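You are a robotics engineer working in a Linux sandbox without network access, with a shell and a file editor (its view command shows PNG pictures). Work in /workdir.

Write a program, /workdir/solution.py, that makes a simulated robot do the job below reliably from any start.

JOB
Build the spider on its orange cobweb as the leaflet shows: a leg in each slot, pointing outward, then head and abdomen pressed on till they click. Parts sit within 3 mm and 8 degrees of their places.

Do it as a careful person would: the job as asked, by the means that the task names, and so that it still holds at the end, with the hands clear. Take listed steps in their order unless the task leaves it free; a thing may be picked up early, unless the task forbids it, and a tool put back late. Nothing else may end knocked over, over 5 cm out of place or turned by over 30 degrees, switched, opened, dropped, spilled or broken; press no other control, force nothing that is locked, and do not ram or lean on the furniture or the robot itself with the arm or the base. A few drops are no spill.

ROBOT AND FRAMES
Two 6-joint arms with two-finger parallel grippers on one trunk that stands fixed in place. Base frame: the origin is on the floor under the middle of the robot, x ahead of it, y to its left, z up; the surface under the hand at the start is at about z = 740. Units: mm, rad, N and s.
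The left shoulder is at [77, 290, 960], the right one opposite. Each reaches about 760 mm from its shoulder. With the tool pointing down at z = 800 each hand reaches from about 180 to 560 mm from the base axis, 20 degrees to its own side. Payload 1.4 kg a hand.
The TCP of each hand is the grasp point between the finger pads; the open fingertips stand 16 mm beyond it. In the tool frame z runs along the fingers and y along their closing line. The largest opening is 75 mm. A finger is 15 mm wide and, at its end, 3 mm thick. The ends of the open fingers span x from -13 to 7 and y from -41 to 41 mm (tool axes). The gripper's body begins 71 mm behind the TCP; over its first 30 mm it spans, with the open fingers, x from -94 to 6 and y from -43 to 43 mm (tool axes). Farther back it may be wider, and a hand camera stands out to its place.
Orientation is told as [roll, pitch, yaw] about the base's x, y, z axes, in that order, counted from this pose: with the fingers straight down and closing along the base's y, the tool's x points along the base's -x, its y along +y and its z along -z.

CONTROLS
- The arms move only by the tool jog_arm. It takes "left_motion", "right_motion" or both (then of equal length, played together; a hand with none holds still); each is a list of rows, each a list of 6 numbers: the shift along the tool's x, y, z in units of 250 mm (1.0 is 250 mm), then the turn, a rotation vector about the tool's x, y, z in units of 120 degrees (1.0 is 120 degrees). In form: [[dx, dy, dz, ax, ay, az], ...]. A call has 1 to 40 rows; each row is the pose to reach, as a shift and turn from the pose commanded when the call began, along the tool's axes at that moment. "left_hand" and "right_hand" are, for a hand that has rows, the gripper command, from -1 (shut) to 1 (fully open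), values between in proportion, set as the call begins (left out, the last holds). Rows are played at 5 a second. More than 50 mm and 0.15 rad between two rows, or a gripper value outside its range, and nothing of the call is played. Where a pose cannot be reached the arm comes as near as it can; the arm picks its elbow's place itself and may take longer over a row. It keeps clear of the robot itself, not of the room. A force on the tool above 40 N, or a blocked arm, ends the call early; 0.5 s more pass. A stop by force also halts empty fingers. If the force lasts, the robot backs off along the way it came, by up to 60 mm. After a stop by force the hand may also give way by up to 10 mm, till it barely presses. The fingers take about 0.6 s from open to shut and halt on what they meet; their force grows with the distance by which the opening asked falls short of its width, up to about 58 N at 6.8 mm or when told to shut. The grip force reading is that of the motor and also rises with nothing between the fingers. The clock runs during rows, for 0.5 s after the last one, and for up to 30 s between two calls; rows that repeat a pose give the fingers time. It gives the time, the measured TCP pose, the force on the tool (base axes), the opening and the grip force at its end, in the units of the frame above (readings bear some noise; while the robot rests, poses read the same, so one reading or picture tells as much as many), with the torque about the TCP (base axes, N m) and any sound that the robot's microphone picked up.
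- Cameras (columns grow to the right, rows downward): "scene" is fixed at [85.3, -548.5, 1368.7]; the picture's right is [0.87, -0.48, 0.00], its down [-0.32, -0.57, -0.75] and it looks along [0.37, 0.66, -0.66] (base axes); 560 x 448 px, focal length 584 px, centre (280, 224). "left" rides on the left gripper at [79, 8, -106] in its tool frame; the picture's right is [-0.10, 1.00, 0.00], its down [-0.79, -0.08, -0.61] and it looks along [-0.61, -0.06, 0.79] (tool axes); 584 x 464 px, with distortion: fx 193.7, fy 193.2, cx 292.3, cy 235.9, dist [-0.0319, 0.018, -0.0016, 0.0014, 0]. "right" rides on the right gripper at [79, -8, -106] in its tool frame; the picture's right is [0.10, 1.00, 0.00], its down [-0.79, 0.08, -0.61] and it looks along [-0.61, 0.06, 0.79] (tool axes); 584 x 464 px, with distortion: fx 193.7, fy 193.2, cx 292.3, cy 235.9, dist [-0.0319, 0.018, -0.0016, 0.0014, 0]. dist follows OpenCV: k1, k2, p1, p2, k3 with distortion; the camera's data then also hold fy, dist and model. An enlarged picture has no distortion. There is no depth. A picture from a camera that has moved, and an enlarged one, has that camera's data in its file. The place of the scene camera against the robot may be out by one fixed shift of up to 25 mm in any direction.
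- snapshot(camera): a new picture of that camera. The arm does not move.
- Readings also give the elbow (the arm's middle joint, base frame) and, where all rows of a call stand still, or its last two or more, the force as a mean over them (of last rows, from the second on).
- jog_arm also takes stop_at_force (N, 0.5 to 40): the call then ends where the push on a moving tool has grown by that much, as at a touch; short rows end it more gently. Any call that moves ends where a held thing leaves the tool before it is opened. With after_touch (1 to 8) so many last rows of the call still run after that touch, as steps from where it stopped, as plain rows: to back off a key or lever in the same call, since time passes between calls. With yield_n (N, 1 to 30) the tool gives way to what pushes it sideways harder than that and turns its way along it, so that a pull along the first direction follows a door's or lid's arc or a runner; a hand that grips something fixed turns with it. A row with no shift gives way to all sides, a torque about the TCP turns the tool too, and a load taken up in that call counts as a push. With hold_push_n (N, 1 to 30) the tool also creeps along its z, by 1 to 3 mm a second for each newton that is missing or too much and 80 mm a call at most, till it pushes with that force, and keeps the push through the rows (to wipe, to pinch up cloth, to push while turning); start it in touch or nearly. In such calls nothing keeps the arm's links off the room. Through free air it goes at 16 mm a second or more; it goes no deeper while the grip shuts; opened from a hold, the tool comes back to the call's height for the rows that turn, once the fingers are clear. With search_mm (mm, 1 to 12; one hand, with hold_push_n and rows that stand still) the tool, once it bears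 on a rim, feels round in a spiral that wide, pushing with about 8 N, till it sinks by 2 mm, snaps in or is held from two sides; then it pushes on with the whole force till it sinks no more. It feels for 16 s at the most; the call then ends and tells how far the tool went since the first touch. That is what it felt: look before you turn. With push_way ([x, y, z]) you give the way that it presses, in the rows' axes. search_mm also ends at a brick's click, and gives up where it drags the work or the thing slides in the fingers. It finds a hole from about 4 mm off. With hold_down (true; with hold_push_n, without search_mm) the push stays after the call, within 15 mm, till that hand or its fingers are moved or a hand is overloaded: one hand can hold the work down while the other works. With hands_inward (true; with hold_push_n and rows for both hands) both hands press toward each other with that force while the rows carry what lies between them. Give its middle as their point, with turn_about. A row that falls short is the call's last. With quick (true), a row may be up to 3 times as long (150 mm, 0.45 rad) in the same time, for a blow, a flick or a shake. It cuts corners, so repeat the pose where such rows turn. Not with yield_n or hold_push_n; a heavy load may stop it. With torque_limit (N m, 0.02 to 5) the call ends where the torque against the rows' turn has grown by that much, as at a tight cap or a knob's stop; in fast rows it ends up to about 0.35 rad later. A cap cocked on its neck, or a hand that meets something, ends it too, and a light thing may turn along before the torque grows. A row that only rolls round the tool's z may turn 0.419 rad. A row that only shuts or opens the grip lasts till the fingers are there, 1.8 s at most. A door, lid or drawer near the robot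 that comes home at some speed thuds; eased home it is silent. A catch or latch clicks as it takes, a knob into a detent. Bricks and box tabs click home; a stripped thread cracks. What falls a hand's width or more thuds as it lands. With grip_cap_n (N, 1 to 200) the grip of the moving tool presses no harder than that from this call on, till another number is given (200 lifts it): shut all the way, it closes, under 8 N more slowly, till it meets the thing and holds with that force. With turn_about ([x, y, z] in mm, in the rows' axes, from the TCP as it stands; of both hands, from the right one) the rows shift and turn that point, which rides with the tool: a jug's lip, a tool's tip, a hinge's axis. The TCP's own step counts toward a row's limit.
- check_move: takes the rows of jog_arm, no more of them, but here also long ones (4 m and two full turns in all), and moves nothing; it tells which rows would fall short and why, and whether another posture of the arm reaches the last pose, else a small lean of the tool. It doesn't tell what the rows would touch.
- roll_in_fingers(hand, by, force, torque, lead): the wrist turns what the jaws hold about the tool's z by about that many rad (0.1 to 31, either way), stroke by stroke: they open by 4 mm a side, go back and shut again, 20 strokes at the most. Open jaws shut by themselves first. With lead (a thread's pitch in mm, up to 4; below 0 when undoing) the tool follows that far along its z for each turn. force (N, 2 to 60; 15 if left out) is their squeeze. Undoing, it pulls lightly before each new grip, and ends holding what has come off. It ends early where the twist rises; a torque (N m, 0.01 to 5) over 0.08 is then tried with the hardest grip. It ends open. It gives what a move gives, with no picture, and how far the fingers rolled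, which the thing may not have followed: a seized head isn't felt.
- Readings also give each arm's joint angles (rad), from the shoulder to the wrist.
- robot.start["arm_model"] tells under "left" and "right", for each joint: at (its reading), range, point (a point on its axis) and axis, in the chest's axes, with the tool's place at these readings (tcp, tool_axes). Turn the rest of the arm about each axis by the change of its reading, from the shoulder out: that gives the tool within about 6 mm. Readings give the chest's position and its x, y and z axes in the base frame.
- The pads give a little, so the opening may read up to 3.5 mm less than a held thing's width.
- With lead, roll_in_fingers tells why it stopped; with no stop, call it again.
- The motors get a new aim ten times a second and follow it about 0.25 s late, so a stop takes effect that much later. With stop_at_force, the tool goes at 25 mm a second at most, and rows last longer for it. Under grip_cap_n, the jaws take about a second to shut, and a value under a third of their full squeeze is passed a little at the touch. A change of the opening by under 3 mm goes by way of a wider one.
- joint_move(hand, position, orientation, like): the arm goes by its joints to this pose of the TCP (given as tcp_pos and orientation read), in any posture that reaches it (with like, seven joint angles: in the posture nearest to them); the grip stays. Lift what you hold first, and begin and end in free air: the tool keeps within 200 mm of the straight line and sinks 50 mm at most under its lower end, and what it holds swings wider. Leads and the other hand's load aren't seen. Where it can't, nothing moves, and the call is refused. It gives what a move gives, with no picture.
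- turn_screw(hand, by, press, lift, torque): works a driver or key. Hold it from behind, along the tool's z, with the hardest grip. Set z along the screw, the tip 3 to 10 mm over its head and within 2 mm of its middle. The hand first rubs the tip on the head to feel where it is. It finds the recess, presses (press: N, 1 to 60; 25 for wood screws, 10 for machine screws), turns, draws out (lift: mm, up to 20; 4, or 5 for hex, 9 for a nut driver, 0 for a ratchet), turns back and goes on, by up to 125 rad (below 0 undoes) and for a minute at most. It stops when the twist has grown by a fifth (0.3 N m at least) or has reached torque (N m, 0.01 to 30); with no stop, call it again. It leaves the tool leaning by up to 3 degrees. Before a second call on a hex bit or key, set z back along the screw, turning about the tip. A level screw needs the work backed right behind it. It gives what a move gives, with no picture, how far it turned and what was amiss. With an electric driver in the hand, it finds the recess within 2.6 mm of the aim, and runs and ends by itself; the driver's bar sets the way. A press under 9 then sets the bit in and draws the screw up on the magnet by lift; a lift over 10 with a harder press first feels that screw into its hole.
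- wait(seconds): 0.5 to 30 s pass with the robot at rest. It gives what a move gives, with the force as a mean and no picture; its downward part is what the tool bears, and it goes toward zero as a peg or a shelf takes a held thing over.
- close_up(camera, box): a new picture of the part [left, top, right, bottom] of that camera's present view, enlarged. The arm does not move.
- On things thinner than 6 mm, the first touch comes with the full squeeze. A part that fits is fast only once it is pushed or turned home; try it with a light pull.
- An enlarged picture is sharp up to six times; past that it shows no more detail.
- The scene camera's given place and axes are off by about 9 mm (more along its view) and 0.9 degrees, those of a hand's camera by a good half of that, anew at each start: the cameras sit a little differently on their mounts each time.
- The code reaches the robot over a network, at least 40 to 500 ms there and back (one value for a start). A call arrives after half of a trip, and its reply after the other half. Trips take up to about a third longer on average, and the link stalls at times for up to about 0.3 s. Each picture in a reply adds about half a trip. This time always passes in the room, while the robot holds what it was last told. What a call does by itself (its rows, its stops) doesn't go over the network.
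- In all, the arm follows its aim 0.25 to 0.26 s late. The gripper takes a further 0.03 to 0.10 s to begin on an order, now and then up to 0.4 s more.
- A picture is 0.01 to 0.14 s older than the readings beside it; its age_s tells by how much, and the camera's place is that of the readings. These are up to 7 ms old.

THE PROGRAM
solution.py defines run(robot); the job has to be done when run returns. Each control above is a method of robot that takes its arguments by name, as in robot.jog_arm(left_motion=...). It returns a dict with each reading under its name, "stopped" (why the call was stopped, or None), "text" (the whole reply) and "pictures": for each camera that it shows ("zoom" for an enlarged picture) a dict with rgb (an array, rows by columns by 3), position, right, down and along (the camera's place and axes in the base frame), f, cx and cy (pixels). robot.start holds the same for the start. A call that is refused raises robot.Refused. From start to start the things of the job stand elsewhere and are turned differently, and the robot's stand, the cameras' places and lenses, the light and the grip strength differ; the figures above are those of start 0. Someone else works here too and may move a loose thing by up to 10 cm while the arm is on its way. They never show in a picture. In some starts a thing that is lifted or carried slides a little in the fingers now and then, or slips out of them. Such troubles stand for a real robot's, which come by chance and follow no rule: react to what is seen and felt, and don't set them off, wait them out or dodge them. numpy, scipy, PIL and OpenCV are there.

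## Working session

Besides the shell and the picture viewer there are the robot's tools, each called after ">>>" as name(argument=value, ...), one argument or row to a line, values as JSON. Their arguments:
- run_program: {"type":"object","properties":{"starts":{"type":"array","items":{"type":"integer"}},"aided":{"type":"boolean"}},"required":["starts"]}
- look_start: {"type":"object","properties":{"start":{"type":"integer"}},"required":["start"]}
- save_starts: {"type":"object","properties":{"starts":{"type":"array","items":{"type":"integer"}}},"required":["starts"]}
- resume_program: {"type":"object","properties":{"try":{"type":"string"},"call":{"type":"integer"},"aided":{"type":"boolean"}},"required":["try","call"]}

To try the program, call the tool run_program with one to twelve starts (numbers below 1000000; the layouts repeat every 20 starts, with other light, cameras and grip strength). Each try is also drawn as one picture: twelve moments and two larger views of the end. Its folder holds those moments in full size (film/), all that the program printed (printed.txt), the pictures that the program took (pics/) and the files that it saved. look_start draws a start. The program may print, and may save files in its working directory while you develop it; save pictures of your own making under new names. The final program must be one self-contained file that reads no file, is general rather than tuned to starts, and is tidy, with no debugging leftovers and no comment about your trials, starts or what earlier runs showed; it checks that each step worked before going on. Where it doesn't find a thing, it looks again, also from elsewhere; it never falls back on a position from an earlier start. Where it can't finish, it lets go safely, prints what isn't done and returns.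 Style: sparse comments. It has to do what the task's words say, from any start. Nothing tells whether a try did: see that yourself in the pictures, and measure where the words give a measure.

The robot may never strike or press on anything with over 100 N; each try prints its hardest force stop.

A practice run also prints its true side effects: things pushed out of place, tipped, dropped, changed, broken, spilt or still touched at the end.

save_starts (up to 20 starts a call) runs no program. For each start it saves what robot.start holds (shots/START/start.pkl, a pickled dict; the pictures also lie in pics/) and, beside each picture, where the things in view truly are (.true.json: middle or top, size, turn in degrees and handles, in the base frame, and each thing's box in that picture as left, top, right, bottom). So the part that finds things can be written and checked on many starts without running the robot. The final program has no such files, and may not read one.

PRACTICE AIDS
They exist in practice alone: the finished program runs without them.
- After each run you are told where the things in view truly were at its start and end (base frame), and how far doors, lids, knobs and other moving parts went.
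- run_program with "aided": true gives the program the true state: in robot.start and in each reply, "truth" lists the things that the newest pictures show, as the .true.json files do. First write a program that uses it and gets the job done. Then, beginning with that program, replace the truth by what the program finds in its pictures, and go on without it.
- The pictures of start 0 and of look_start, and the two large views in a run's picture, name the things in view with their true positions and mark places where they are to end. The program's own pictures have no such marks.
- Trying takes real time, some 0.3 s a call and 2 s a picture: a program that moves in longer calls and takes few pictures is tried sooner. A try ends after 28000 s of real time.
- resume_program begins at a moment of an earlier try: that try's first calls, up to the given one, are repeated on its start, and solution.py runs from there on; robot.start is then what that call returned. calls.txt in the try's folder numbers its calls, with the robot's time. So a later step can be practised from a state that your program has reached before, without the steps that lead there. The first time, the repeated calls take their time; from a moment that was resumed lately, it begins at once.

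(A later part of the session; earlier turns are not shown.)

View /workdir/m1.png

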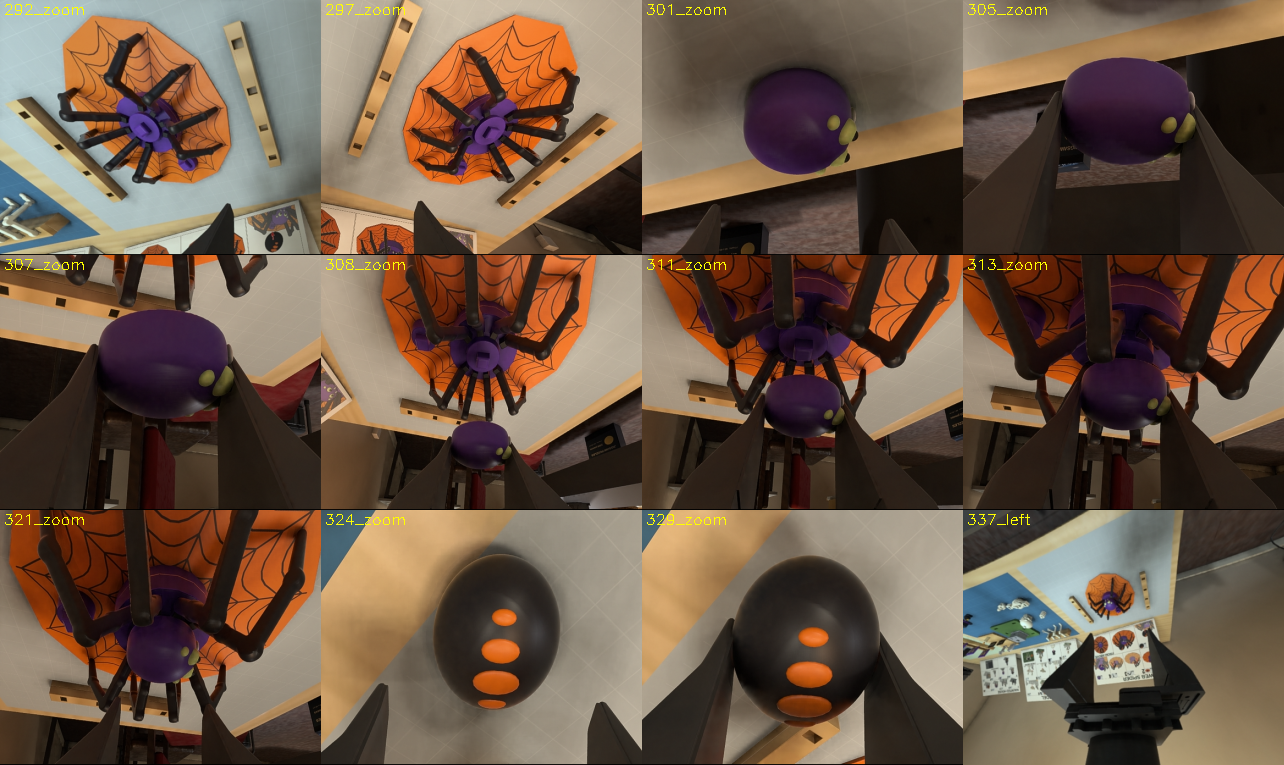

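```bash
cd /workdir && cat src/h_plan.py; sed -n 285,310p src/i_build.py; tail -12 src/i_build.py
```

```text
# ---------------------------------------------------------------- choosing grasps and places

def grasps(point, pad, yaws, leans):
    """Tool poses in a thing's axes that put the spot pad of the fingers on its point."""
    return np.array([pose(point, facing(yaw * DEG, lean * DEG)) @ pose(-np.array(pad, float))
                     for yaw in yaws for lean in leans])


def crossing(a, b, t, side, leans):
    """Tool poses that take a lying leg across its limb from a to b, with the camera toward a."""
    u, z = unit(b - a), -side * EY
    tips = [pose(a + t * (b - a), np.c_[-u, np.cross(u, z), z] @ rot(-EY * lean * DEG)) @ pose((-1, 0, -12.5))
            for lean in leans]
    return [shifted(W, z * (3.3 - (apply(W, FINGER_ENDS) @ z).max())) for W in tips]


def unhindered(poses):
    """Those grasps of a leg whose open fingers come down clear of its other limbs."""
    return [W for W in poses if leg_depth(apply(W, FINGER_ENDS)).min() > 3]


ROUND, SQUARE = range(0, 360, 15), (90, 270, 0, 180)
FINGER_ENDS = np.vstack([hand_bulk(19) - mm * EZ for mm in (0, 3, 6)])
FINGER_ENDS = FINGER_ENDS[FINGER_ENDS[:, 2] > -30]
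# A stray leg is taken by the hip if it stands, by the shin to be handed over if it lies, or else any way.
BY_HIP = [grasps(point, (1, 0, 16), (0,), range(-20, 26, 5)) for point in ((6, 0, 30), (13, 0, 39))]
BY_SHIN = [crossing(ANKLE, FOOT, 0.3, side, (-20, -10, 0, 10)) for side in (1, -1)]
ACROSS = [crossing(*ends, t, side, (-25, -12, 0, 12, 25, 38)) for a, b, *_ in LIMBS for ends in ((a, b), (b, a))
          for t in (0.3, 0.5, 0.7) for side in (1, -1)]
ASTRIDE = [grasps(point, (1, 0, 11), (0, 180), range(0, 360, 20)) for a, b, *_ in LIMBS for point in (a, (a + b) / 2)]
ANY_WAY = [unhindered(np.vstack(ACROSS + ASTRIDE))]
STRAY_WAYS = np.repeat(["hip", "left", "right", "any"],
                       [sum(map(len, group)) for group in (BY_HIP, BY_SHIN[:1], BY_SHIN[1:], ANY_WAY)])
PASSABLE = np.array([STRAY_WAYS == hand for hand in HANDS])
GRASPS = {
    "leg": BY_HIP[0],
    "stray": np.vstack(BY_HIP + BY_SHIN + ANY_WAY),
    "web": np.vstack([grasps((0, 0, 28.3), (3, 0, 13.5), ROUND, (0, 8, 16, 24, 32)),
                      grasps((0, 0, NECK + 11.5), (1, 0, 9), ROUND, (0, 10, 20, 30))]),
    "head": np.vstack([grasps((0, 0, 11.5), (1, 0, 9), ROUND, (-20, -10, 0, 10, 20, 30, 40)),
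                       UPSET["head"] @ grasps((0, 0, 19), (1, 0, 9), ROUND[::2], (-15, 0, 15, 30))]),
    "abdomen": np.vstack([grasps((0, 0, BELLY_Z), (2.5, 0, 9), SQUARE, range(-30, 46, 5)),
                          UPSET["abdomen"] @ grasps((0, 0, BELLY[2]), (2.5, 0, 9), SQUARE, (-15, 0, 15, 30))]),
}
WIDTH = {"leg": 8.0, "stray": 7.5, "neck": 34.4, "head": 46.6}
SEATS = {"head": pose(NECK * EZ), "abdomen": pose((0, POST_Y + 6, POST - 0.8))}
LEG_SEATS = np.array([flat(0, 0, a, PLATE) @ pose(SLOT_R * EX) for a in SLOTS])
PLATFORM, MAT_FRONT = (185.0, 780.0, 860.0), 210.0
CORNERS = np.vstack([lattice((-94,), (-50, 0, 50), (-68,)), lattice((100,), (-20, 20), (-88, -125)),
                     *both_fingers(beads(FINGER_FAR, 14), 50)])
SHUT, SPLAY = hand_bulk(0), hand_bulk(1) - hand_bulk(0)
GOOD, FAIR = 0.8, 0.35


def lean_of(G):
    return np.arccos(np.clip(-G[..., 2, 2], -1, 1))


def by_head(G):
    """The stand is held by its neck, or by the head once that is on."""
    return G[..., 2, 3] > NECK + 14


def girth(name, G):
    """How wide the thing is between the pads."""
    if name == "abdomen":
        return 2 * np.linalg.norm(BELLY * G[..., :3, 1], axis=-1)
    if name == "web":
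        return np.where(by_head(G), WIDTH["head"], WIDTH["neck"])
    return np.full(G.shape[:-2], WIDTH[name])


def hand_at(W, openings):
    return (SHUT + np.minimum(openings, 75)[:, None, None] * SPLAY) @ W[:, :3, :3].swapaxes(1, 2) + W[:, None, :3, 3]


def roomy(gap):
    return ramp(gap, 2.5, 8)


def room_on_stand(name):
    """How well each grasp suits pressing the part on: clear of the rest, across its width and not leaning far."""
    others = [BULK["web"]] + [apply(S, LEG_BULK) for S in LEG_SEATS] + [apply(SEATS["head"], HEAD)] * (name != "head")
    G = GRASPS[name]
    gap = cKDTree(np.vstack(others)).query(hand_at(SEATS[name] @ G, girth(name, G) + 6))[0].min(1)
    return np.minimum(roomy(gap), ramp(lean_of(G), 42 * DEG, 22 * DEG)) * (girth(name, G) < 55)


SEAT_ROOM = {name: room_on_stand(name) for name in PARTS}


def platform_gap(X):
    front, underside, top = PLATFORM
    return np.maximum(X[..., 0] - front + 12 * (X[..., 2] < underside), X[..., 2] - top)


class Space:
    """What a hand has to keep clear of: the kit, the table, the robot's platform and all beyond the work area."""

    def __init__(self, X, area):
        self.tree, self.area = cKDTree(X), area

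    def gap(self, X):
        x, y, z = X[..., 0], X[..., 1], X[..., 2] - TABLE
        (_, right), (back, left) = self.area
        d = np.minimum.reduce([z + 6, platform_gap(X),
                               0.88 * (back + 20 - x) + 0.47 * z,
                               np.maximum(np.minimum(left - y, y - right) + 60, z - 62)])
        low = z < 95
        d[low] = np.minimum(d[low], self.tree.query(X[low], distance_upper_bound=20)[0])
        return d.min(-1)


class Planner(Scout):
    def __init__(self, robot):
        super().__init__(robot)
        self.filled, self.fitted, self.area = [], [], None
        self.setbacks, self.rng = 0, np.random.default_rng(0)

    def cloud(self, name, T=None, finished=False):
        if name in RACKS:
            X = [RACK_BULK] + [LEG_BULK + y * EY for y in ([] if finished else self.racked[name])]
        else:
            X = [BULK[name]]
        if name == "web":
            X += [apply(LEG_SEATS[s], LEG_BULK) for s in (range(8) if finished else self.filled)]
            X += [apply(SEATS[n], BULK[n]) for n in self.fitted]
        return apply(self.things[name] if T is None else T, np.vstack(X))

    def extent(self):
        """The part of the table known to be there: under the kit, and the mat in front of the racks."""
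        front = sum(self.things[n][:2, 3] for n in RACKS) / 2 - (MAT_FRONT, 0)
        X = np.vstack([self.cloud(n)[:, :2] for n in self.things] + [front if self.area is None else self.area])
        return np.array([X.min(0), X.max(0)])

    def space(self, *left_out, extra=(), above=0.0):
        X = np.vstack([self.cloud(n) for n in self.things if n not in left_out] + list(extra))
        return Space(X[X[:, 2] >= TABLE + above], self.extent())

    def ease(self, W):
        """From 0 to 1 for each arm: how well it reaches the poses W and just above them."""
        room = [np.minimum(arm.room(W), arm.room(shifted(W, 30 * EZ)) + 0.04) for arm in self.arms]
        ease, near = np.clip(np.array(room) / 0.16, 0, 1) - lean_of(W) * 0.3, W[..., 0, 3] < 340
        corners = CORNERS @ W[near][:, :3, :3].swapaxes(1, 2) + W[near][:, None, :3, 3]
        ease[:, near] = np.minimum(ease[:, near], ramp(platform_gap(corners).min(1), 0, 14))
        return ease

    def merit(self, name, T, space, play, wanted=1.0):
        """For each arm and grasp: how well it holds the thing at T, with the fingers opened by play."""
        W, width = T @ GRASPS[name], girth(name, GRASPS[name])
        merit = np.minimum(np.minimum(self.ease(W), wanted), ramp(width, 75, 50))
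        if name == "web":
            merit *= by_head(GRASPS[name]) == ("head" in self.fitted)
        some = merit.max(0) > 0.1
        merit[:, some] = np.minimum(merit[:, some], roomy(space.gap(hand_at(W[some], width[some] + play))))
        return merit

    def seat_merit(self, name, web):
        some = SEAT_ROOM[name] > 0.1
        merit = np.zeros((2, len(some)))
        merit[:, some] = np.minimum(self.ease(web @ SEATS[name] @ GRASPS[name][some]), SEAT_ROOM[name][some])
        return merit

    def leg_plan(self, web):
        """For each empty slot: merit, slot, rack, berth, arm and grasp."""
        legs = [(rack, y) for rack in RACKS for y in self.racked[rack]]
        slots = [s for s in range(8) if s not in self.filled]
        if not legs or not slots:
            return []
        take = self.ease(np.array([self.things[rack] @ pose(y * EY) @ GRASPS["leg"] for rack, y in legs]))
        put = self.ease(web @ LEG_SEATS[slots][:, None] @ GRASPS["leg"])
        # The racks stay where they are, so a leg's grasps count against the best that it allows.
        take /= np.clip(take.max((0, 2)), 0.1, 1)[:, None]
        M = np.minimum(put[:, :, None], take[:, None]).transpose(1, 2, 0, 3)
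        plan = []
        for i, j in zip(*linear_sum_assignment((1.2 - M.max((2, 3))) ** 4)):
            arm, G = self.best("leg", M[i, j])
            plan.append((M[i, j].max(), slots[i], *legs[j], arm, G))
        return plan

    def best(self, name, merit):
        """The best arm and grasp; after setbacks, one of the better ones."""
        whim = self.rng.uniform(0, 0.04 * min(self.setbacks, 5), merit.shape) * (merit > FAIR)
        a, g = np.unravel_index(np.argmax(merit + whim), merit.shape)
        return self.arms[a], GRASPS[name][g]

    def worth(self, web):
        """How well the rest of the spider can be built with the stand at web."""
        return min([step[0] for step in self.leg_plan(web)]
                   + [self.seat_merit(n, web).max() for n in PARTS if n not in self.fitted])

    def lane(self, goal):
        A = self.things["web"]
        return np.linspace(A[:3, 3], goal[:3, 3], 12)

    def in_lane(self, name, goal):
        return name in self.things and cKDTree(self.lane(goal)[:, :2]).query(self.cloud(name)[:, :2])[0].min() < 110

    def stand_place(self):
        """The nearest good place for the stand."""
        web = self.things["web"]
        best, score = web, self.worth(web)
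        if score > 0.5:
            return web
        racks = cKDTree(np.vstack([self.cloud(n, finished=True)[:, :2] for n in RACKS]))
        take = self.merit("web", web, self.space("web", *PARTS, extra=[self.legs_on(web)]), 16)
        for dx, dy, turn in sorted(lattice(range(-210, 151, 10), range(-80, 81, 10), range(-105, 106, 15)), key=norm):
            T = flat(web[0, 3] + dx, web[1, 3] + dy, heading(web) + turn * DEG)
            cost = 0.1 + norm([dx, dy, turn]) / 500
            if GOOD - cost < score:
                break
            gaps = racks.query(self.lane(T)[:, :2])[0]
            if gaps[-1] < 112 or gaps.min() < min(108, gaps[0] - 1) or T[0, 3] < self.area[0, 0] + 85:
                continue
            cost += 0.08 * sum(self.in_lane(n, T) for n in PARTS)
            if min(self.seat_merit("abdomen", T).max(), GOOD) - cost > score:
                value = min(self.worth(T), np.minimum(take, self.ease(T @ GRASPS["web"])).max(), GOOD) - cost
                if value > score:
                    best, score = T, value
        return best

    def legs_on(self, web):
        return np.vstack([apply(web @ LEG_SEATS[s], LEG_BULK) for s in self.filled] + [np.zeros((1, 3))])

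    def parking(self, name, here, take, wanted, web):
        """A free place for a thing that rests as at here, to be reached by the grasps take and left by those wanted."""
        now, later = self.space(name), self.space(name, "web", extra=[self.cloud("web", web, name in PARTS)])
        middle = apply(here, BULK[name]).mean(0) * [1, 1, 0] + TABLE * EZ
        (x0, y0), (x1, y1) = self.area + [[25], [-25]]
        spots = lattice(np.arange(x0, x1, 15), np.arange(y0, y1, 15), (TABLE,))
        free = np.minimum(now.tree.query(spots + 10 * EZ)[0], cKDTree(self.lane(web)).query(spots)[0] - 100)
        inset = np.minimum(spots[:, :2] - (x0, y0), (x1, y1) - spots[:, :2]).min(1)
        costs = np.linalg.norm(spots - middle, axis=1) / 2500 + 0.3 * ramp(free, 75, 45) + 0.15 * ramp(inset, 40, 0)
        best, score, cap = None, -np.inf, min(GOOD, np.max(take))
        for k in [k for k in np.argsort(costs) if free[k] > (45 if name in PARTS else 30)][:250]:
            for turn in np.arange(0, 360, 20) * DEG:
                T, cost = pose(spots[k], rot(EZ * turn)) @ shifted(here, -middle), costs[k] + abs(wrap(turn)) / 60
                needed = max(0.1, score + cost)
                if cap <= needed or (free[k] < 55 and now.tree.query(self.cloud(name, T))[0].min() < 8):
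                    continue
                ease = self.ease(T @ GRASPS[name])
                if min(np.minimum(take, ease).max(), np.minimum(wanted, ease).max()) > needed:
                    put, retake = self.merit(name, T, now, 12, take), self.merit(name, T, later, 16, wanted)
                    value = min(put.max(), retake.max(), GOOD)
                    if value > needed:
                        best, score = T, value - cost
        if best is None:
            raise Trouble(f"found no free place for the {name}")
        return best

    def aside(self, name, web):
        """A free place for head or abdomen, from which it can go straight onto the stand at web."""
        here = self.things[name]
        return self.parking(name, here, self.merit(name, here, self.space(name), 16), self.seat_merit(name, web), web)

    def homes(self):
        """Every empty slot and berth: what it belongs to, its key there and its seat."""
        return ([("web", s, LEG_SEATS[s]) for s in range(8) if s not in self.filled]
                + [(rack, y, pose(y * EY)) for rack in RACKS for y in BERTHS if y not in self.racked[rack]])

    def legs_in(self, base):
        return self.filled if base == "web" else self.racked[base]

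    def way_out(self, W, space):
        """A shift along the table after which the stray leg, held at W, lifts without catching."""
        X = np.vstack([apply(self.things["stray"], LEG_SPINE), apply(W, hand_bulk(8))])

        def room(d):
            track = beads(np.array([0 * d, d, d + 70 * EZ]), 4)[3:]
            return min(space.tree.query(X + track[:, None])[0].min(), 3.5) - norm(d) / 100

        return max(np.vstack([0 * EZ] + [circle(r, 2, 12) for r in (20, 40, 60)]), key=room)
                hold.T = hold.T @ pose(-ray * np.clip(slip, -4, 4) * ray[2] / (ray[2] ** 2 + 0.16))
            arm.move(goal(6), step=4)
        raise Trouble(f"the {hold.name} would not go in")


# ---------------------------------------------------------------- getting back what has fallen

# Where the left camera goes, counted from what it looks at; the right one mirrors it.
VANTAGES = ((-40, 190, 280), (-40, 40, 320), (-180, 110, 270))


class Retriever(Handler):
    def tour(self, vantages, back=0.0):
        """Pictures from several sides with their cameras' poses: of the stand, or of the table that far short of it."""
        shots, web = [], self.things["web"]
        target = np.maximum(web[:3, 3] - back * EX, (270, -np.inf, TABLE))
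        for arm in self.arms:
            self.make_way(arm)
            for offset in vantages:
                vantage = arm.vantage(target, np.multiply(offset, (1, arm.side, 1)))
                arm.move(arm.overhead(arm.aim), vantage, step=35, opening=75)
                camera = arm.camera
                if not back:
                    # From this far the stand tells the camera's pose better than the joints do.
                    camera = web @ inv(self.see(arm, "web", apply(web, 15 * EZ), 125, 50, chart=False)) @ camera
                    shots.append((self.view, camera))
    def build(self):
        for _ in range(100):
            if not self.undone() or self.setbacks > 18:
                break
            self.attempt(self.step)
        for _ in range(3):
            if self.hold and "web" in self.things:
                self.attempt(self.put_aside)
        if self.hold:
            self.attempt(self.lay_down)
        for arm in self.arms:
            self.attempt(arm.park)
```

```bash
cd /workdir && cat src/c_models.py; cat build.sh final.py src/z_debug.py; cat src/g_look.py
```

```text
# ---------------------------------------------------------------- the kit's parts (mm, origin on the table)

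PLATE, DISC, NECK, PEG = 4.0, 23.75, 31.3, 40.5
POST_Y, POST = 62.0, 15.6
SLOT_R = 25.0
SLOTS = np.radians([230, 198, 166, 134, -50, -18, 14, 46])


def circle(r, z, n=48, phase=0.0):
    a = phase + 2 * np.pi * np.arange(n) / n
    return np.c_[r * np.cos(a), r * np.sin(a), np.full(n, float(z))]


def ring_marks(r, z, kind, n=48):
    u = circle(1, 0, n)
    return marks(circle(r, z, n), np.cross(EZ, u), u, kind)


def polygon(V, kind, gap, trim=1.0):
    return [segment(a, b, np.cross(b - a, EZ), kind, gap, trim) for a, b in zip(V, np.roll(V, -1, 0))]


def chosen(group, ok):
    return group[0][ok], group[1][ok], group[2][ok], group[3]


def behind_body(X, eye):
    hidden = np.zeros(len(X), bool)
    for y, r, top in ((0, 36, DISC), (0, 17.5, NECK), (0, 8, PEG), (POST_Y, 13.5, POST), (POST_Y, 8, POST + 9)):
        a = X[:, :2] - [0, y]
        d = (eye[:2] - X[:, :2]) * np.clip((top - X[:, 2]) / (eye[2] - X[:, 2]), 0, 1)[:, None]
        s = np.clip(-(a * d).sum(1) / ((d * d).sum(1) + 1e-9), 0, 1)
        hidden |= (np.linalg.norm(a + s[:, None] * d, axis=1) < r) & (X[:, 2] < top - 1)
    return hidden


def web_threads():
    groups, sag = [], 1 - np.array([0, 0.116, 0.169, 0.169, 0.116, 0])
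    for a in (15 + 30 * np.arange(12)) * DEG:
        u = np.array([np.cos(a), np.sin(a), 0])
        r = (np.arange(3, 7)[:, None] + [0.3, 0.55, 0.75]).reshape(-1, 1) * 94 / 7
        groups.append(marks(r * u + PLATE * EZ, u, np.cross(EZ, u), "thread"))
        b = a + np.arange(6) * 6 * DEG
        for r in np.arange(3, 8) * 94 / 7:
            V = np.c_[r * sag * np.cos(b), r * sag * np.sin(b), np.full(6, PLATE)]
            d = unit(np.diff(V, axis=0))
            groups.append(marks((V[1:] + V[:-1]) / 2, d, np.cross(EZ, d), "thread"))
    return merged(groups)[0]


THREADS = web_threads()
RIM = merged(polygon(circle(100, PLATE, 12, 15 * DEG), "orange", 8, 5))[0]
SLOT_RIMS = merged([g for a in SLOTS for g in polygon(
    np.array([[-5.3, -3.3, DISC], [5.3, -3.3, DISC], [5.3, 3.3, DISC], [-5.3, 3.3, DISC]]) @ rot(EZ * a).T
    + SLOT_R * rot(EZ * a)[:, 0], "any", 2.5)])[0]


def disc_edge(eye):
    g = ring_marks(34.2, DISC, "purple")
    return chosen(g, ((eye - g[0]) * g[2]).sum(1) < 0)


def web_outline(eye):
    return [ring_marks(98.3, PLATE - 1, "orange", 90), disc_edge(eye)]


def web_model(eye):
    far = chosen(RIM, ((eye - RIM[0]) * RIM[2]).sum(1) < 0)
    return [chosen(g, ~behind_body(g[0], eye)) for g in (THREADS, far)] + [disc_edge(eye)]


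def web_and_slots(eye):
    return web_model(eye) + [chosen(SLOT_RIMS, ~behind_body(SLOT_RIMS[0], eye))]


def screened(model, X):
    """The model less what lies behind the points X."""
    def visible(eye):
        screen = cKDTree(unit(X - eye))
        return [chosen(g, screen.query(unit(g[0] - eye))[0] > 2.5 / norm(eye)) for g in model(eye)]
    return visible if len(X) else model


def silhouette(V, eye, kind, n):
    """Outline of the convex body with the corners V."""
    v = unit(V.mean(0) - eye)
    e = unit(np.cross(v, [0.3, 1, 0.1]))
    P = (V - eye) @ np.c_[e, np.cross(v, e)] / ((V - eye) @ v)[:, None]
    rim = cv2.convexHull((P * 1000).astype(np.float32), returnPoints=False).ravel()
    angle = np.arctan2(P[rim, 1], P[rim, 0])
    X = np.stack([np.interp(np.arange(n) * 2 * np.pi / n, angle, c, period=2 * np.pi) for c in V[rim].T], 1)
    Y = (X - eye) / ((X - eye) @ v)[:, None]
    along = unit(np.roll(Y, -1, 0) - np.roll(Y, 1, 0))
    return marks(X, along, np.cross(along, v), kind)


def box_edges(low, high, eye, kind, crease, gap):
    corner, groups = np.array([low, high], float), []
    for j, k in ((1, 2), (2, 0), (0, 1)):
        for s, t in itertools.product((0, 1), repeat=2):
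            ends = corner.copy()
            ends[:, j], ends[:, k] = corner[s, j], corner[t, k]
            m, n = np.eye(3)[j] * (2 * s - 1), np.eye(3)[k] * (2 * t - 1)
            v = unit(eye - ends.mean(0))
            if (m @ v) * (n @ v) < 0:
                groups.append(segment(*ends, m + n, kind, gap, 1.0))
            elif crease and min(m @ v, n @ v) > 0.1:
                groups.append(segment(*ends, m + n, crease, gap, 1.0))
    return groups


def box_depth(X, low, high):
    return np.maximum(np.subtract(low, X), X - np.asarray(high)).max(-1)


# A leg's origin lies under its tab, level with its foot; x points outward.
TAB = (-4.84, -3.0, 8.5), (4.84, 3.0, 26.7)
HIP, KNEE, ANKLE, FOOT = np.array([[3.3, 0, 23.8], [30.2, 0, 59.4], [54.0, 0, 29.3], [61.7, 0, 2.2]])
LIMBS = ((HIP, KNEE, (3.95, 3.95), (4.25, 4.25)), (KNEE, ANKLE, (4.36, 3.08), (4.0, 4.0)),
         (ANKLE, FOOT, (3.14, 2.35), (3.94, 3.01)))
LEG_MIDDLE = np.array([30.0, 0, 32])
RACK = (-9.05, -77.9, 0.0), (9.05, 77.9, 18.5)
BERTHS = (-63.0, -21.0, 21.0, 63.0)
ROUNDING = 2.5


def leg_depth(X):
    d = box_depth(X, *TAB)
    for a, b, radius, half in LIMBS:
        Y = X * [1, 0, 1] - a
        t = np.clip(Y @ (b - a) / ((b - a) @ (b - a)), 0, 1)
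        u = np.linalg.norm(Y - t[..., None] * (b - a), axis=-1) - np.interp(t, (0, 1), radius)
        w = np.abs(X[..., 1]) - np.interp(t, (0, 1), half)
        d = np.minimum(d, np.hypot(np.maximum(u + ROUNDING, 0), np.maximum(w + ROUNDING, 0)) - ROUNDING)
    return d


def limb_skin(m, radius, half):
    flat_part = (np.reshape(radius, (-1, 1)) - ROUNDING) * m * [1, 0, 1] / np.sqrt(1.003 - m[:, 1:2] ** 2)
    return flat_part + (np.reshape(half, (-1, 1)) - ROUNDING) * np.tanh(m[:, 1:2] * 20) * EY + ROUNDING * m


def in_sight(group, eye, depth, start=0.0):
    X = group[0]
    line = X[:, None] + np.arange(start, 70, 2.0)[None, :, None] * unit(eye - X)[:, None]
    return chosen(group, depth(line).min(1) > -0.3)


def leg_model(eye):
    groups = box_edges(*TAB, eye, "black", None, 1.1)
    t = np.linspace(0.15, 0.85, 12)
    for a, b, radius, half in LIMBS:
        C = a + t[:, None] * (b - a)
        m = unit(np.cross(b - a, eye - C))
        for s in (m, -m):
            skin = limb_skin(s, np.interp(t, (0, 1), radius), np.interp(t, (0, 1), half))
            groups.append(marks(C + skin, unit(b - a), s, "black"))
    for c, radius, half in ((KNEE, 5.77, 4.42), (FOOT, 2.35, 3.01)):
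        v = unit(eye - c)
        e = unit(np.cross(v, EY + 0.01))
        m = circle(1, 0, 16)[:, :2] @ [e, np.cross(v, e)]
        groups.append(marks(c + limb_skin(m, radius, half), np.cross(v, m), m, "black"))
    return [in_sight(merged(groups)[0], eye, leg_depth, -70)]


def tab_model(eye):
    return [in_sight(merged(box_edges(*TAB, eye, "any", "any", 0.7))[0], eye, leg_depth, 1.0)]


def rack_model(berths):
    def model(eye):
        groups = box_edges(*RACK, eye, "wood", "wood", 3.3)
        for y in berths:
            X, along, out, kind = leg_model(eye - y * EY)[0]
            groups.append(in_sight((X + y * EY, along, out, kind), eye, lambda Y: box_depth(Y, *RACK)))
        return merged(groups)
    return model


# Head and abdomen face their -y.
QUARTER = np.linspace(0, 1.5, 16)
HEAD = np.vstack([circle(23.3, 0, 64)]
                 + [circle(23.3 * np.cos(a) ** 1.17, 12.5 + 14.5 * np.sin(a) ** 1.17, 64) for a in QUARTER])
BALL = np.vstack([circle(np.cos(a), np.sin(a), 64) for a in np.r_[-QUARTER, QUARTER]])
BELLY, BELLY_Z = np.array([25.0, 31.0, 22.46]), 19.54
ABDOMEN = BALL * BELLY + BELLY_Z * EZ
UPSET = {"head": pose(27 * EZ, rot(EY * np.pi)), "abdomen": pose((BELLY_Z + BELLY[2]) * EZ, rot(EY * np.pi))}


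def head_eye(side, azimuth, r, z, rise, radius, height):
    turn = rot(EZ * (side * azimuth - 90) * DEG)
    R = turn @ rot(EY * (90 - rise) * DEG)
    return (BALL[BALL[:, 2] >= 0][::3] * [radius, radius, height]) @ R.T + turn @ [r, 0, z], R[:, 2]


def belly_spot(y, half_x, half_y):
    S = circle(1, 0, 20) * [half_x, half_y, 0] + y * EY
    S[:, 2] = BELLY[2] * np.sqrt(1 - ((S / BELLY) ** 2).sum(1))
    n = unit(S.mean(0) / BELLY ** 2)
    return S + BELLY_Z * EZ + 0.45 * n, n


EYES = [head_eye(s, *size) for s in (1, -1)
        for size in ((22.3, 21.57, 16.6, 41, 5.12, 3.33), (50.6, 20.12, 18.75, 49, 2.86, 2.19))]
SPOTS = [belly_spot(*s) for s in ((-16.2, 4.35, 2.59), (-5.0, 6.97, 4.49), (8.09, 8.77, 5.78), (20.24, 5.75, 3.18))]


def socket(eye, y):
    return polygon(circle(9, 0, 4, 45 * DEG) + y * EY, "any", 1.2) if unit(eye)[2] < -0.35 else []


def head_model(eye, kind="dusky"):
    eyes = [silhouette(V, eye, "lime", 20) for V, n in EYES if n @ unit(eye - V[0]) > 0.15]
    return merged([silhouette(HEAD, eye, kind, 90)] + eyes + socket(eye, 0))


def abdomen_model(eye, kind="black"):
    spots = [marks(S, np.roll(S, 1, 0) - np.roll(S, -1, 0), S - S.mean(0), "orange")
             for S, n in SPOTS if n @ unit(eye - S[0]) > 0.25]
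    return merged([silhouette(ABDOMEN, eye, kind, 100)] + spots + socket(eye, -6))


# One finger in the tool's axes, y counted from its inner face: the edge toward the camera and the far edge.
FINGER_NEAR = np.array([[6.8, 2.63, 15.66], [7.17, 7.52, -12.83], [7.48, 18.67, -40.0], [7.7, 28.0, -62.0]])
FINGER_FAR = np.array([[-4.9, -0.07, 14.04], [-22.2, 0.38, -4.97], [-52.4, 2.47, -40.0], [-90.0, 4.0, -62.0]])
FINGER_FLANK = np.array([[-8.0, 1.5, 13.5], [-46.0, 1.5, -28.0]])


def both_fingers(V, width):
    return [(V + width / 2 * EY) * [1, s, 1] for s in (1, -1)]


def finger_model(width):
    groups = []
    for s, near, far in zip((1, -1), both_fingers(FINGER_NEAR, width), both_fingers(FINGER_FAR, width)):
        groups += [segment(near[i], near[i + 1], s * EY, "black", 2, 1.5) for i in (0, 1)]
        groups += [segment(far[i], far[i + 1], -s * EY, "black", 2, 1.0) for i in (0, 1)]
        tip = near[0] + np.linspace(0.4, 0.6, 9)[:, None] * [-1.64, -2.63 * s, 0.34]
        groups.append(marks(tip, EY, EZ + EX, "black"))
    groups = merged(groups)
    return lambda eye: groups


def finger_side(width, side):
    """The finger on that side of the hand, seen from outside."""
    near, far = (both_fingers(V, width)[int(side < 0)] for V in (FINGER_NEAR, FINGER_FLANK))
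    groups = merged([segment(near[i], near[i + 1], EX, "black", 1.5, 2) for i in (0, 1)]
                    + [segment(*far, -EX, "black", 1.2)])
    return lambda eye: groups


def leg_ends(eye):
    """What shows of a held leg from the side."""
    g = leg_model(eye)[0]
    return [chosen(g, (g[0][:, 0] > 33) | (g[0][:, 2] < 21))]


# ---------------------------------------------------------------- bulk, for keeping clear

def beads(V, gap):
    return np.vstack([np.linspace(a, b, int(norm(b - a) / gap) + 2) for a, b in zip(V[:-1], V[1:])])


def lattice(x, y, z):
    return np.array(list(itertools.product(x, y, z)), float)


def hand_bulk(width):
    edges = (FINGER_NEAR, FINGER_NEAR * [1, 0, 1], FINGER_FAR, FINGER_FAR + 3 * EY, (FINGER_NEAR + FINGER_FAR) / 2)
    fingers = both_fingers(np.vstack([beads(V, 6) for V in edges]), width)
    body = lattice(np.linspace(-95, 6, 13), np.linspace(-50, 50, 13), (-68, -77, -88, -101))
    body = body[(body[:, 0] == -95) | (abs(body[:, 1]) == 50) | (body[:, 2] == -68)]
    camera = lattice((35, 65, 100), (-28, 0, 28), (-88, -125))
    return np.vstack(fingers + [body, camera, circle(36, -170, 12) - 43 * EX])


LEG_SPINE = beads(np.array([[0, 0, 12], [0, 0, 22], HIP, KNEE, ANKLE, FOOT]), 4)
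LEG_BULK = np.vstack([LEG_SPINE + 4.3 * d for d in (EX, -EX, EY, -EY, EZ)] + [KNEE + 5.8 * BALL[::97]])
RACK_BULK = lattice((-9, 0, 9), np.linspace(-78, 78, 32), (9, 18.5))
BULK = {
    "web": np.vstack([circle(r, PLATE, 2 * r // 3) for r in range(40, 101, 10)]
                     + [circle(34, 14), circle(34, DISC), circle(26, DISC), circle(17, NECK, 24), circle(7, PEG, 8),
                        circle(12, POST, 16) + POST_Y * EY, circle(7, POST + 9, 8) + POST_Y * EY]),
    "head": HEAD[::5],
    "abdomen": ABDOMEN[::5],
    "stray": LEG_BULK,
}
#!/bin/sh
cd /workdir && cat src/[a-w]_*.py src/z_debug.py ${1:+src/$1.py} > solution.py && python3 -c "import ast;ast.parse(open('solution.py').read())" && wc -l solution.py
import glob,re,ast,builtins
head='''"""Builds the spider on its cobweb stand: eight legs into their slots, then head and abdomen till they click.

The hand cameras find the kit, and outline models fitted to enlarged pictures give each pose. Every sighting of the
stand or a rack also corrects the arms' joint readings. The job runs as a loop of checked steps: after a setback the
hands are lifted clear, whatever went astray is looked for again, and the work goes on from there.
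"""

'''
tail='''

def run(robot):
    builder = Builder(robot)
    builder.build()
    undone = builder.undone()
    print("Not done: " + ", ".join(undone) if undone else "The spider is built.")
'''
src=''.join(open(f).read() for f in sorted(glob.glob('/workdir/src/[a-w]_*.py')))
src='\n'.join(l for l in src.split('\n') if not l.strip().startswith('say('))
src=head+src.strip('\n')+'\n'+tail
src=re.sub(r'\n{2,}(# -{20})',r'\n\n\n\1',src)
src=re.sub(r'\n{4,}','\n\n\n',src)
tree=ast.parse(src)
open('/workdir/solution.py','w').write(src)
loads={n.id for n in ast.walk(tree) if isinstance(n,ast.Name) and isinstance(n.ctx,ast.Load)}|{n.attr for n in ast.walk(tree) if isinstance(n,ast.Attribute) and isinstance(n.ctx,ast.Load)}
defs={n.name for n in ast.walk(tree) if isinstance(n,(ast.FunctionDef,ast.ClassDef))}|{n.id for n in ast.walk(tree) if isinstance(n,ast.Name) and isinstance(n.ctx,ast.Store)}|{n.attr for n in ast.walk(tree) if isinstance(n,ast.Attribute) and isinstance(n.ctx,ast.Store)}|{(a.asname or a.name) for n in ast.walk(tree) if isinstance(n,(ast.Import,ast.ImportFrom)) for a in n.names}
args={a.arg for a in ast.walk(tree) if isinstance(a,ast.arg)}|{n.name for n in ast.walk(tree) if isinstance(n,ast.ExceptHandler)}
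print('never read:',sorted(defs-loads))
print('undefined:',sorted({n.id for n in ast.walk(tree) if isinstance(n,ast.Name)}-defs-args-set(dir(builtins))))
for f in ast.walk(tree):
    if isinstance(f,ast.FunctionDef):
        st={n.id for n in ast.walk(f) if isinstance(n,ast.Name) and isinstance(n.ctx,ast.Store)}|{a.arg for a in f.args.args}
        un=st-{n.id for n in ast.walk(f) if isinstance(n,ast.Name) and isinstance(n.ctx,ast.Load)}-{'_','self'}
        if un: print('unused in',f.name,un)
L=src.split('\n');print(len(L),'lines; over 120:',sum(len(l)>120 for l in L),'max',max(map(len,L)))


# ---- development hooks
import pickle as _pk, time as _tm, traceback as _tb
np.set_printoptions(precision=2, suppress=True, linewidth=170)
LOG = []
_call = Link.call
def _logged(self, control, **a):
    try:
        r = _call(self, control, **a)
    except Exception as e:
        LOG.append((control, a, e.__class__.__name__ + ':' + str(e))); raise
    LOG.append((control, a, {k: ({c: {x: y for x, y in p.items() if x != 'rgb'} for c, p in v.items()} if k == 'pictures' else v) for k, v in r.items()}))
    return r
Link.call = _logged
SAID = []
def say(*a):
    SAID.append(' '.join(str(x) for x in ('#%d' % len(LOG),) + a))
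    if ECHO: print(SAID[-1])
ECHO = False
def fmt(T): return '(%.1f %.1f %.1f y%.1f t%.1f)' % (T[0, 3], T[1, 3], T[2, 3] - TABLE, heading(T) / DEG, tilt(T) / DEG)
def guarded(f):
    def run(robot):
        t = _tm.process_time()
        try: f(robot)
        except Exception as e: SAID.append(_tb.format_exc()); print('#%d' % len(LOG), 'EXC', repr(e)[:200])
        finally:
            if type(robot).__name__ != 'Replay': open('said.txt', 'w').write('\n'.join(SAID) + '\n'); _pk.dump(({k: v for k, v in robot.start.items() if k != 'pictures'}, LOG), open('log.pkl', 'wb'))
            print('calls', len(LOG), 'pics', sum(c[0] in ('snapshot', 'close_up') for c in LOG), 'cpu %.0f' % (_tm.process_time() - t))
    return run
def extra(o): return ' | '.join(l.replace('the force on the tool changed by as much as was asked; the commanded pose now lies on the row','')[:130] for l in o['text'].split('\n') if l.strip() and not l.startswith(('left_', 'right_', 'chest', 'time_s', 'left joints', 'right joints')))


# ---------------------------------------------------------------- looking for the kit

RACKS = ("rack0", "rack1")
PARTS = ("head", "abdomen")
# x, y, z of the left hand, its heading and its lean in degrees; the right hand mirrors them.
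LOOKOUTS = ((285, 125, 1050, -12, 20), (300, 140, 990, -10, 0), (400, 110, 980, -10, 22), (420, 170, 960, -80, 10),
            (330, 230, 970, -25, 10))
# Where something can come to rest on the stand: amid the legs, behind them and in front of them.
HOLLOWS = ((0, 0, PEG), (0, 48, POST), (0, -58, PLATE))


class Scout:
    def __init__(self, robot):
        self.link = Link(robot)
        self.arms = [Arm(self.link, name) for name in HANDS]
        self.chart = Chart(self.arms)
        self.things = self.chart.things
        self.racked, self.fallen = {}, set()

    def balance(self, arm, view):
        """Takes the camera's colour cast from the palest things in its view."""
        c = view.rgb[(view.mask == 0) & (bright(view.rgb) < 250)]
        white = np.median(c[c.min(1) >= np.percentile(c.min(1), 88)], 0)
        arm.gain = arm.gain * np.array([1.07, 1.0, 0.94]) * white.mean() / white

    def find_web(self, arm, view):
        for T in spot_web(view, arm.camera):
            r = fit(view, web_outline, T, spread(25, 4), reaches=pixels(view, T, (22, 14, 8, 4)))
            if r.share < 0.25 or not on_table(arm.camera, r, 70):
                continue
            near = arm.picture((arm.camera @ r.T)[:3, 3], 112)
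            r = settle_web(near, r.T, spread(25, 4))
            T = post_side(near, r.T)
            if r.share > 0.4 and r.hits > 100 and T is not None and on_table(arm.camera, r, 45):
                self.chart.sighted(arm, "web", fit(near, web_and_slots, T, spread(25, 4), reaches=(3, 3)))
                return True
        return False

    def find_racks(self, arm, view):
        model, sigma = rack_model(BERTHS), spread(15, (2, 2, 6))
        for T in spot_racks(view, arm.camera):
            free = [n for n in RACKS if n not in self.things]
            middle = apply(arm.camera @ T, 20 * EX + 25 * EZ)
            if not free or any(norm(middle[:2] - self.things[n][:2, 3]) < 110 for n in RACKS if n not in free):
                continue
            near = arm.picture(middle, 110)
            guesses = [T @ pose(y * EY) for y in (0, -42, 42)]
            r = max((search(near, model, S, sigma, 14, (0, -4, 4), enough=0.6) for S in guesses), key=lambda r: r.hits)
            r = fit(near, model, r.T, sigma, reaches=(5, 3, 3))
            filled = [colour_at(near, r.T, LEG_SPINE[8:] + y * EY, lambda c: ramp(bright(c), 130, 100)) for y in BERTHS]
            if r.share > 0.4 and on_table(arm.camera, r) and all(len(f) > 8 and f.mean() > 0.6 for f in filled):
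                self.chart.sighted(arm, free[0], r)
                self.racked[free[0]] = list(BERTHS)

    def find_part(self, arm, view, name):
        """One that has fallen may also lie on its crown, or on the stand."""
        fell = name in self.fallen
        places = [arm.camera @ T for T in (spot_head if name == "head" else spot_abdomen)(view, arm.camera)]
        clear = {"web": 55 if fell else 90}
        places = [T for T in places if all(norm((T - S)[:2, 3]) > clear.get(n, 30) for n, S in self.things.items())]
        if fell and "web" in self.things:
            places += [self.things["web"] @ pose(p) for p in HOLLOWS]
        for T in places:
            near, T = arm.picture(apply(T, 15 * EZ), 55), inv(arm.camera) @ T
            if fell:
                r = settle_fallen(near, name, T)
            else:
                r = settle_part(near, name, spun(T), spread((20, 20, 4), (1, 1, 20)), 22)
            say('find', name, '%.2f %d' % (r.share, r.hits), fmt(arm.camera @ r.T))
            if r.share > 0.5 and r.hits > 55 and (fell or on_table(arm.camera, r, 15)):
                self.chart.put(name, arm.camera @ r.T)
                return

    def survey(self, wanted):
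        """Looks from one place after another till all that is wanted is on the chart."""
        for x, y, z, yaw, lean in LOOKOUTS:
            for arm in self.arms:
                if all(n in self.things for n in wanted) and all(a.calibrated for a in self.arms):
                    return
                self.make_way(arm)
                T = pose((x, y * arm.side, z), facing(yaw * arm.side * DEG, lean * DEG))
                fresh = not arm.calibrated
                arm.move(arm.overhead(arm.aim), arm.eased(T), step=35, opening=75 if fresh else None)
                if fresh:
                    arm.calibrate()
                    if not arm.calibrated:
                        continue
                view = arm.picture()
                if fresh:
                    self.balance(arm, view)
                    view.rgb *= np.float32(arm.gain)
                if fresh or "web" not in self.things:
                    self.find_web(arm, view)
                if not all(n in self.things for n in RACKS):
                    self.find_racks(arm, view)
                for name in PARTS:
                    if name in wanted and name not in self.things:
                        self.find_part(arm, view, name)
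        missing = [n for n in wanted if n not in self.things]
        if missing:
            raise Lost("could not find: " + ", ".join(missing))

    def make_way(self, arm):
        for other in self.arms:
            if other is not arm:
                other.park()
```

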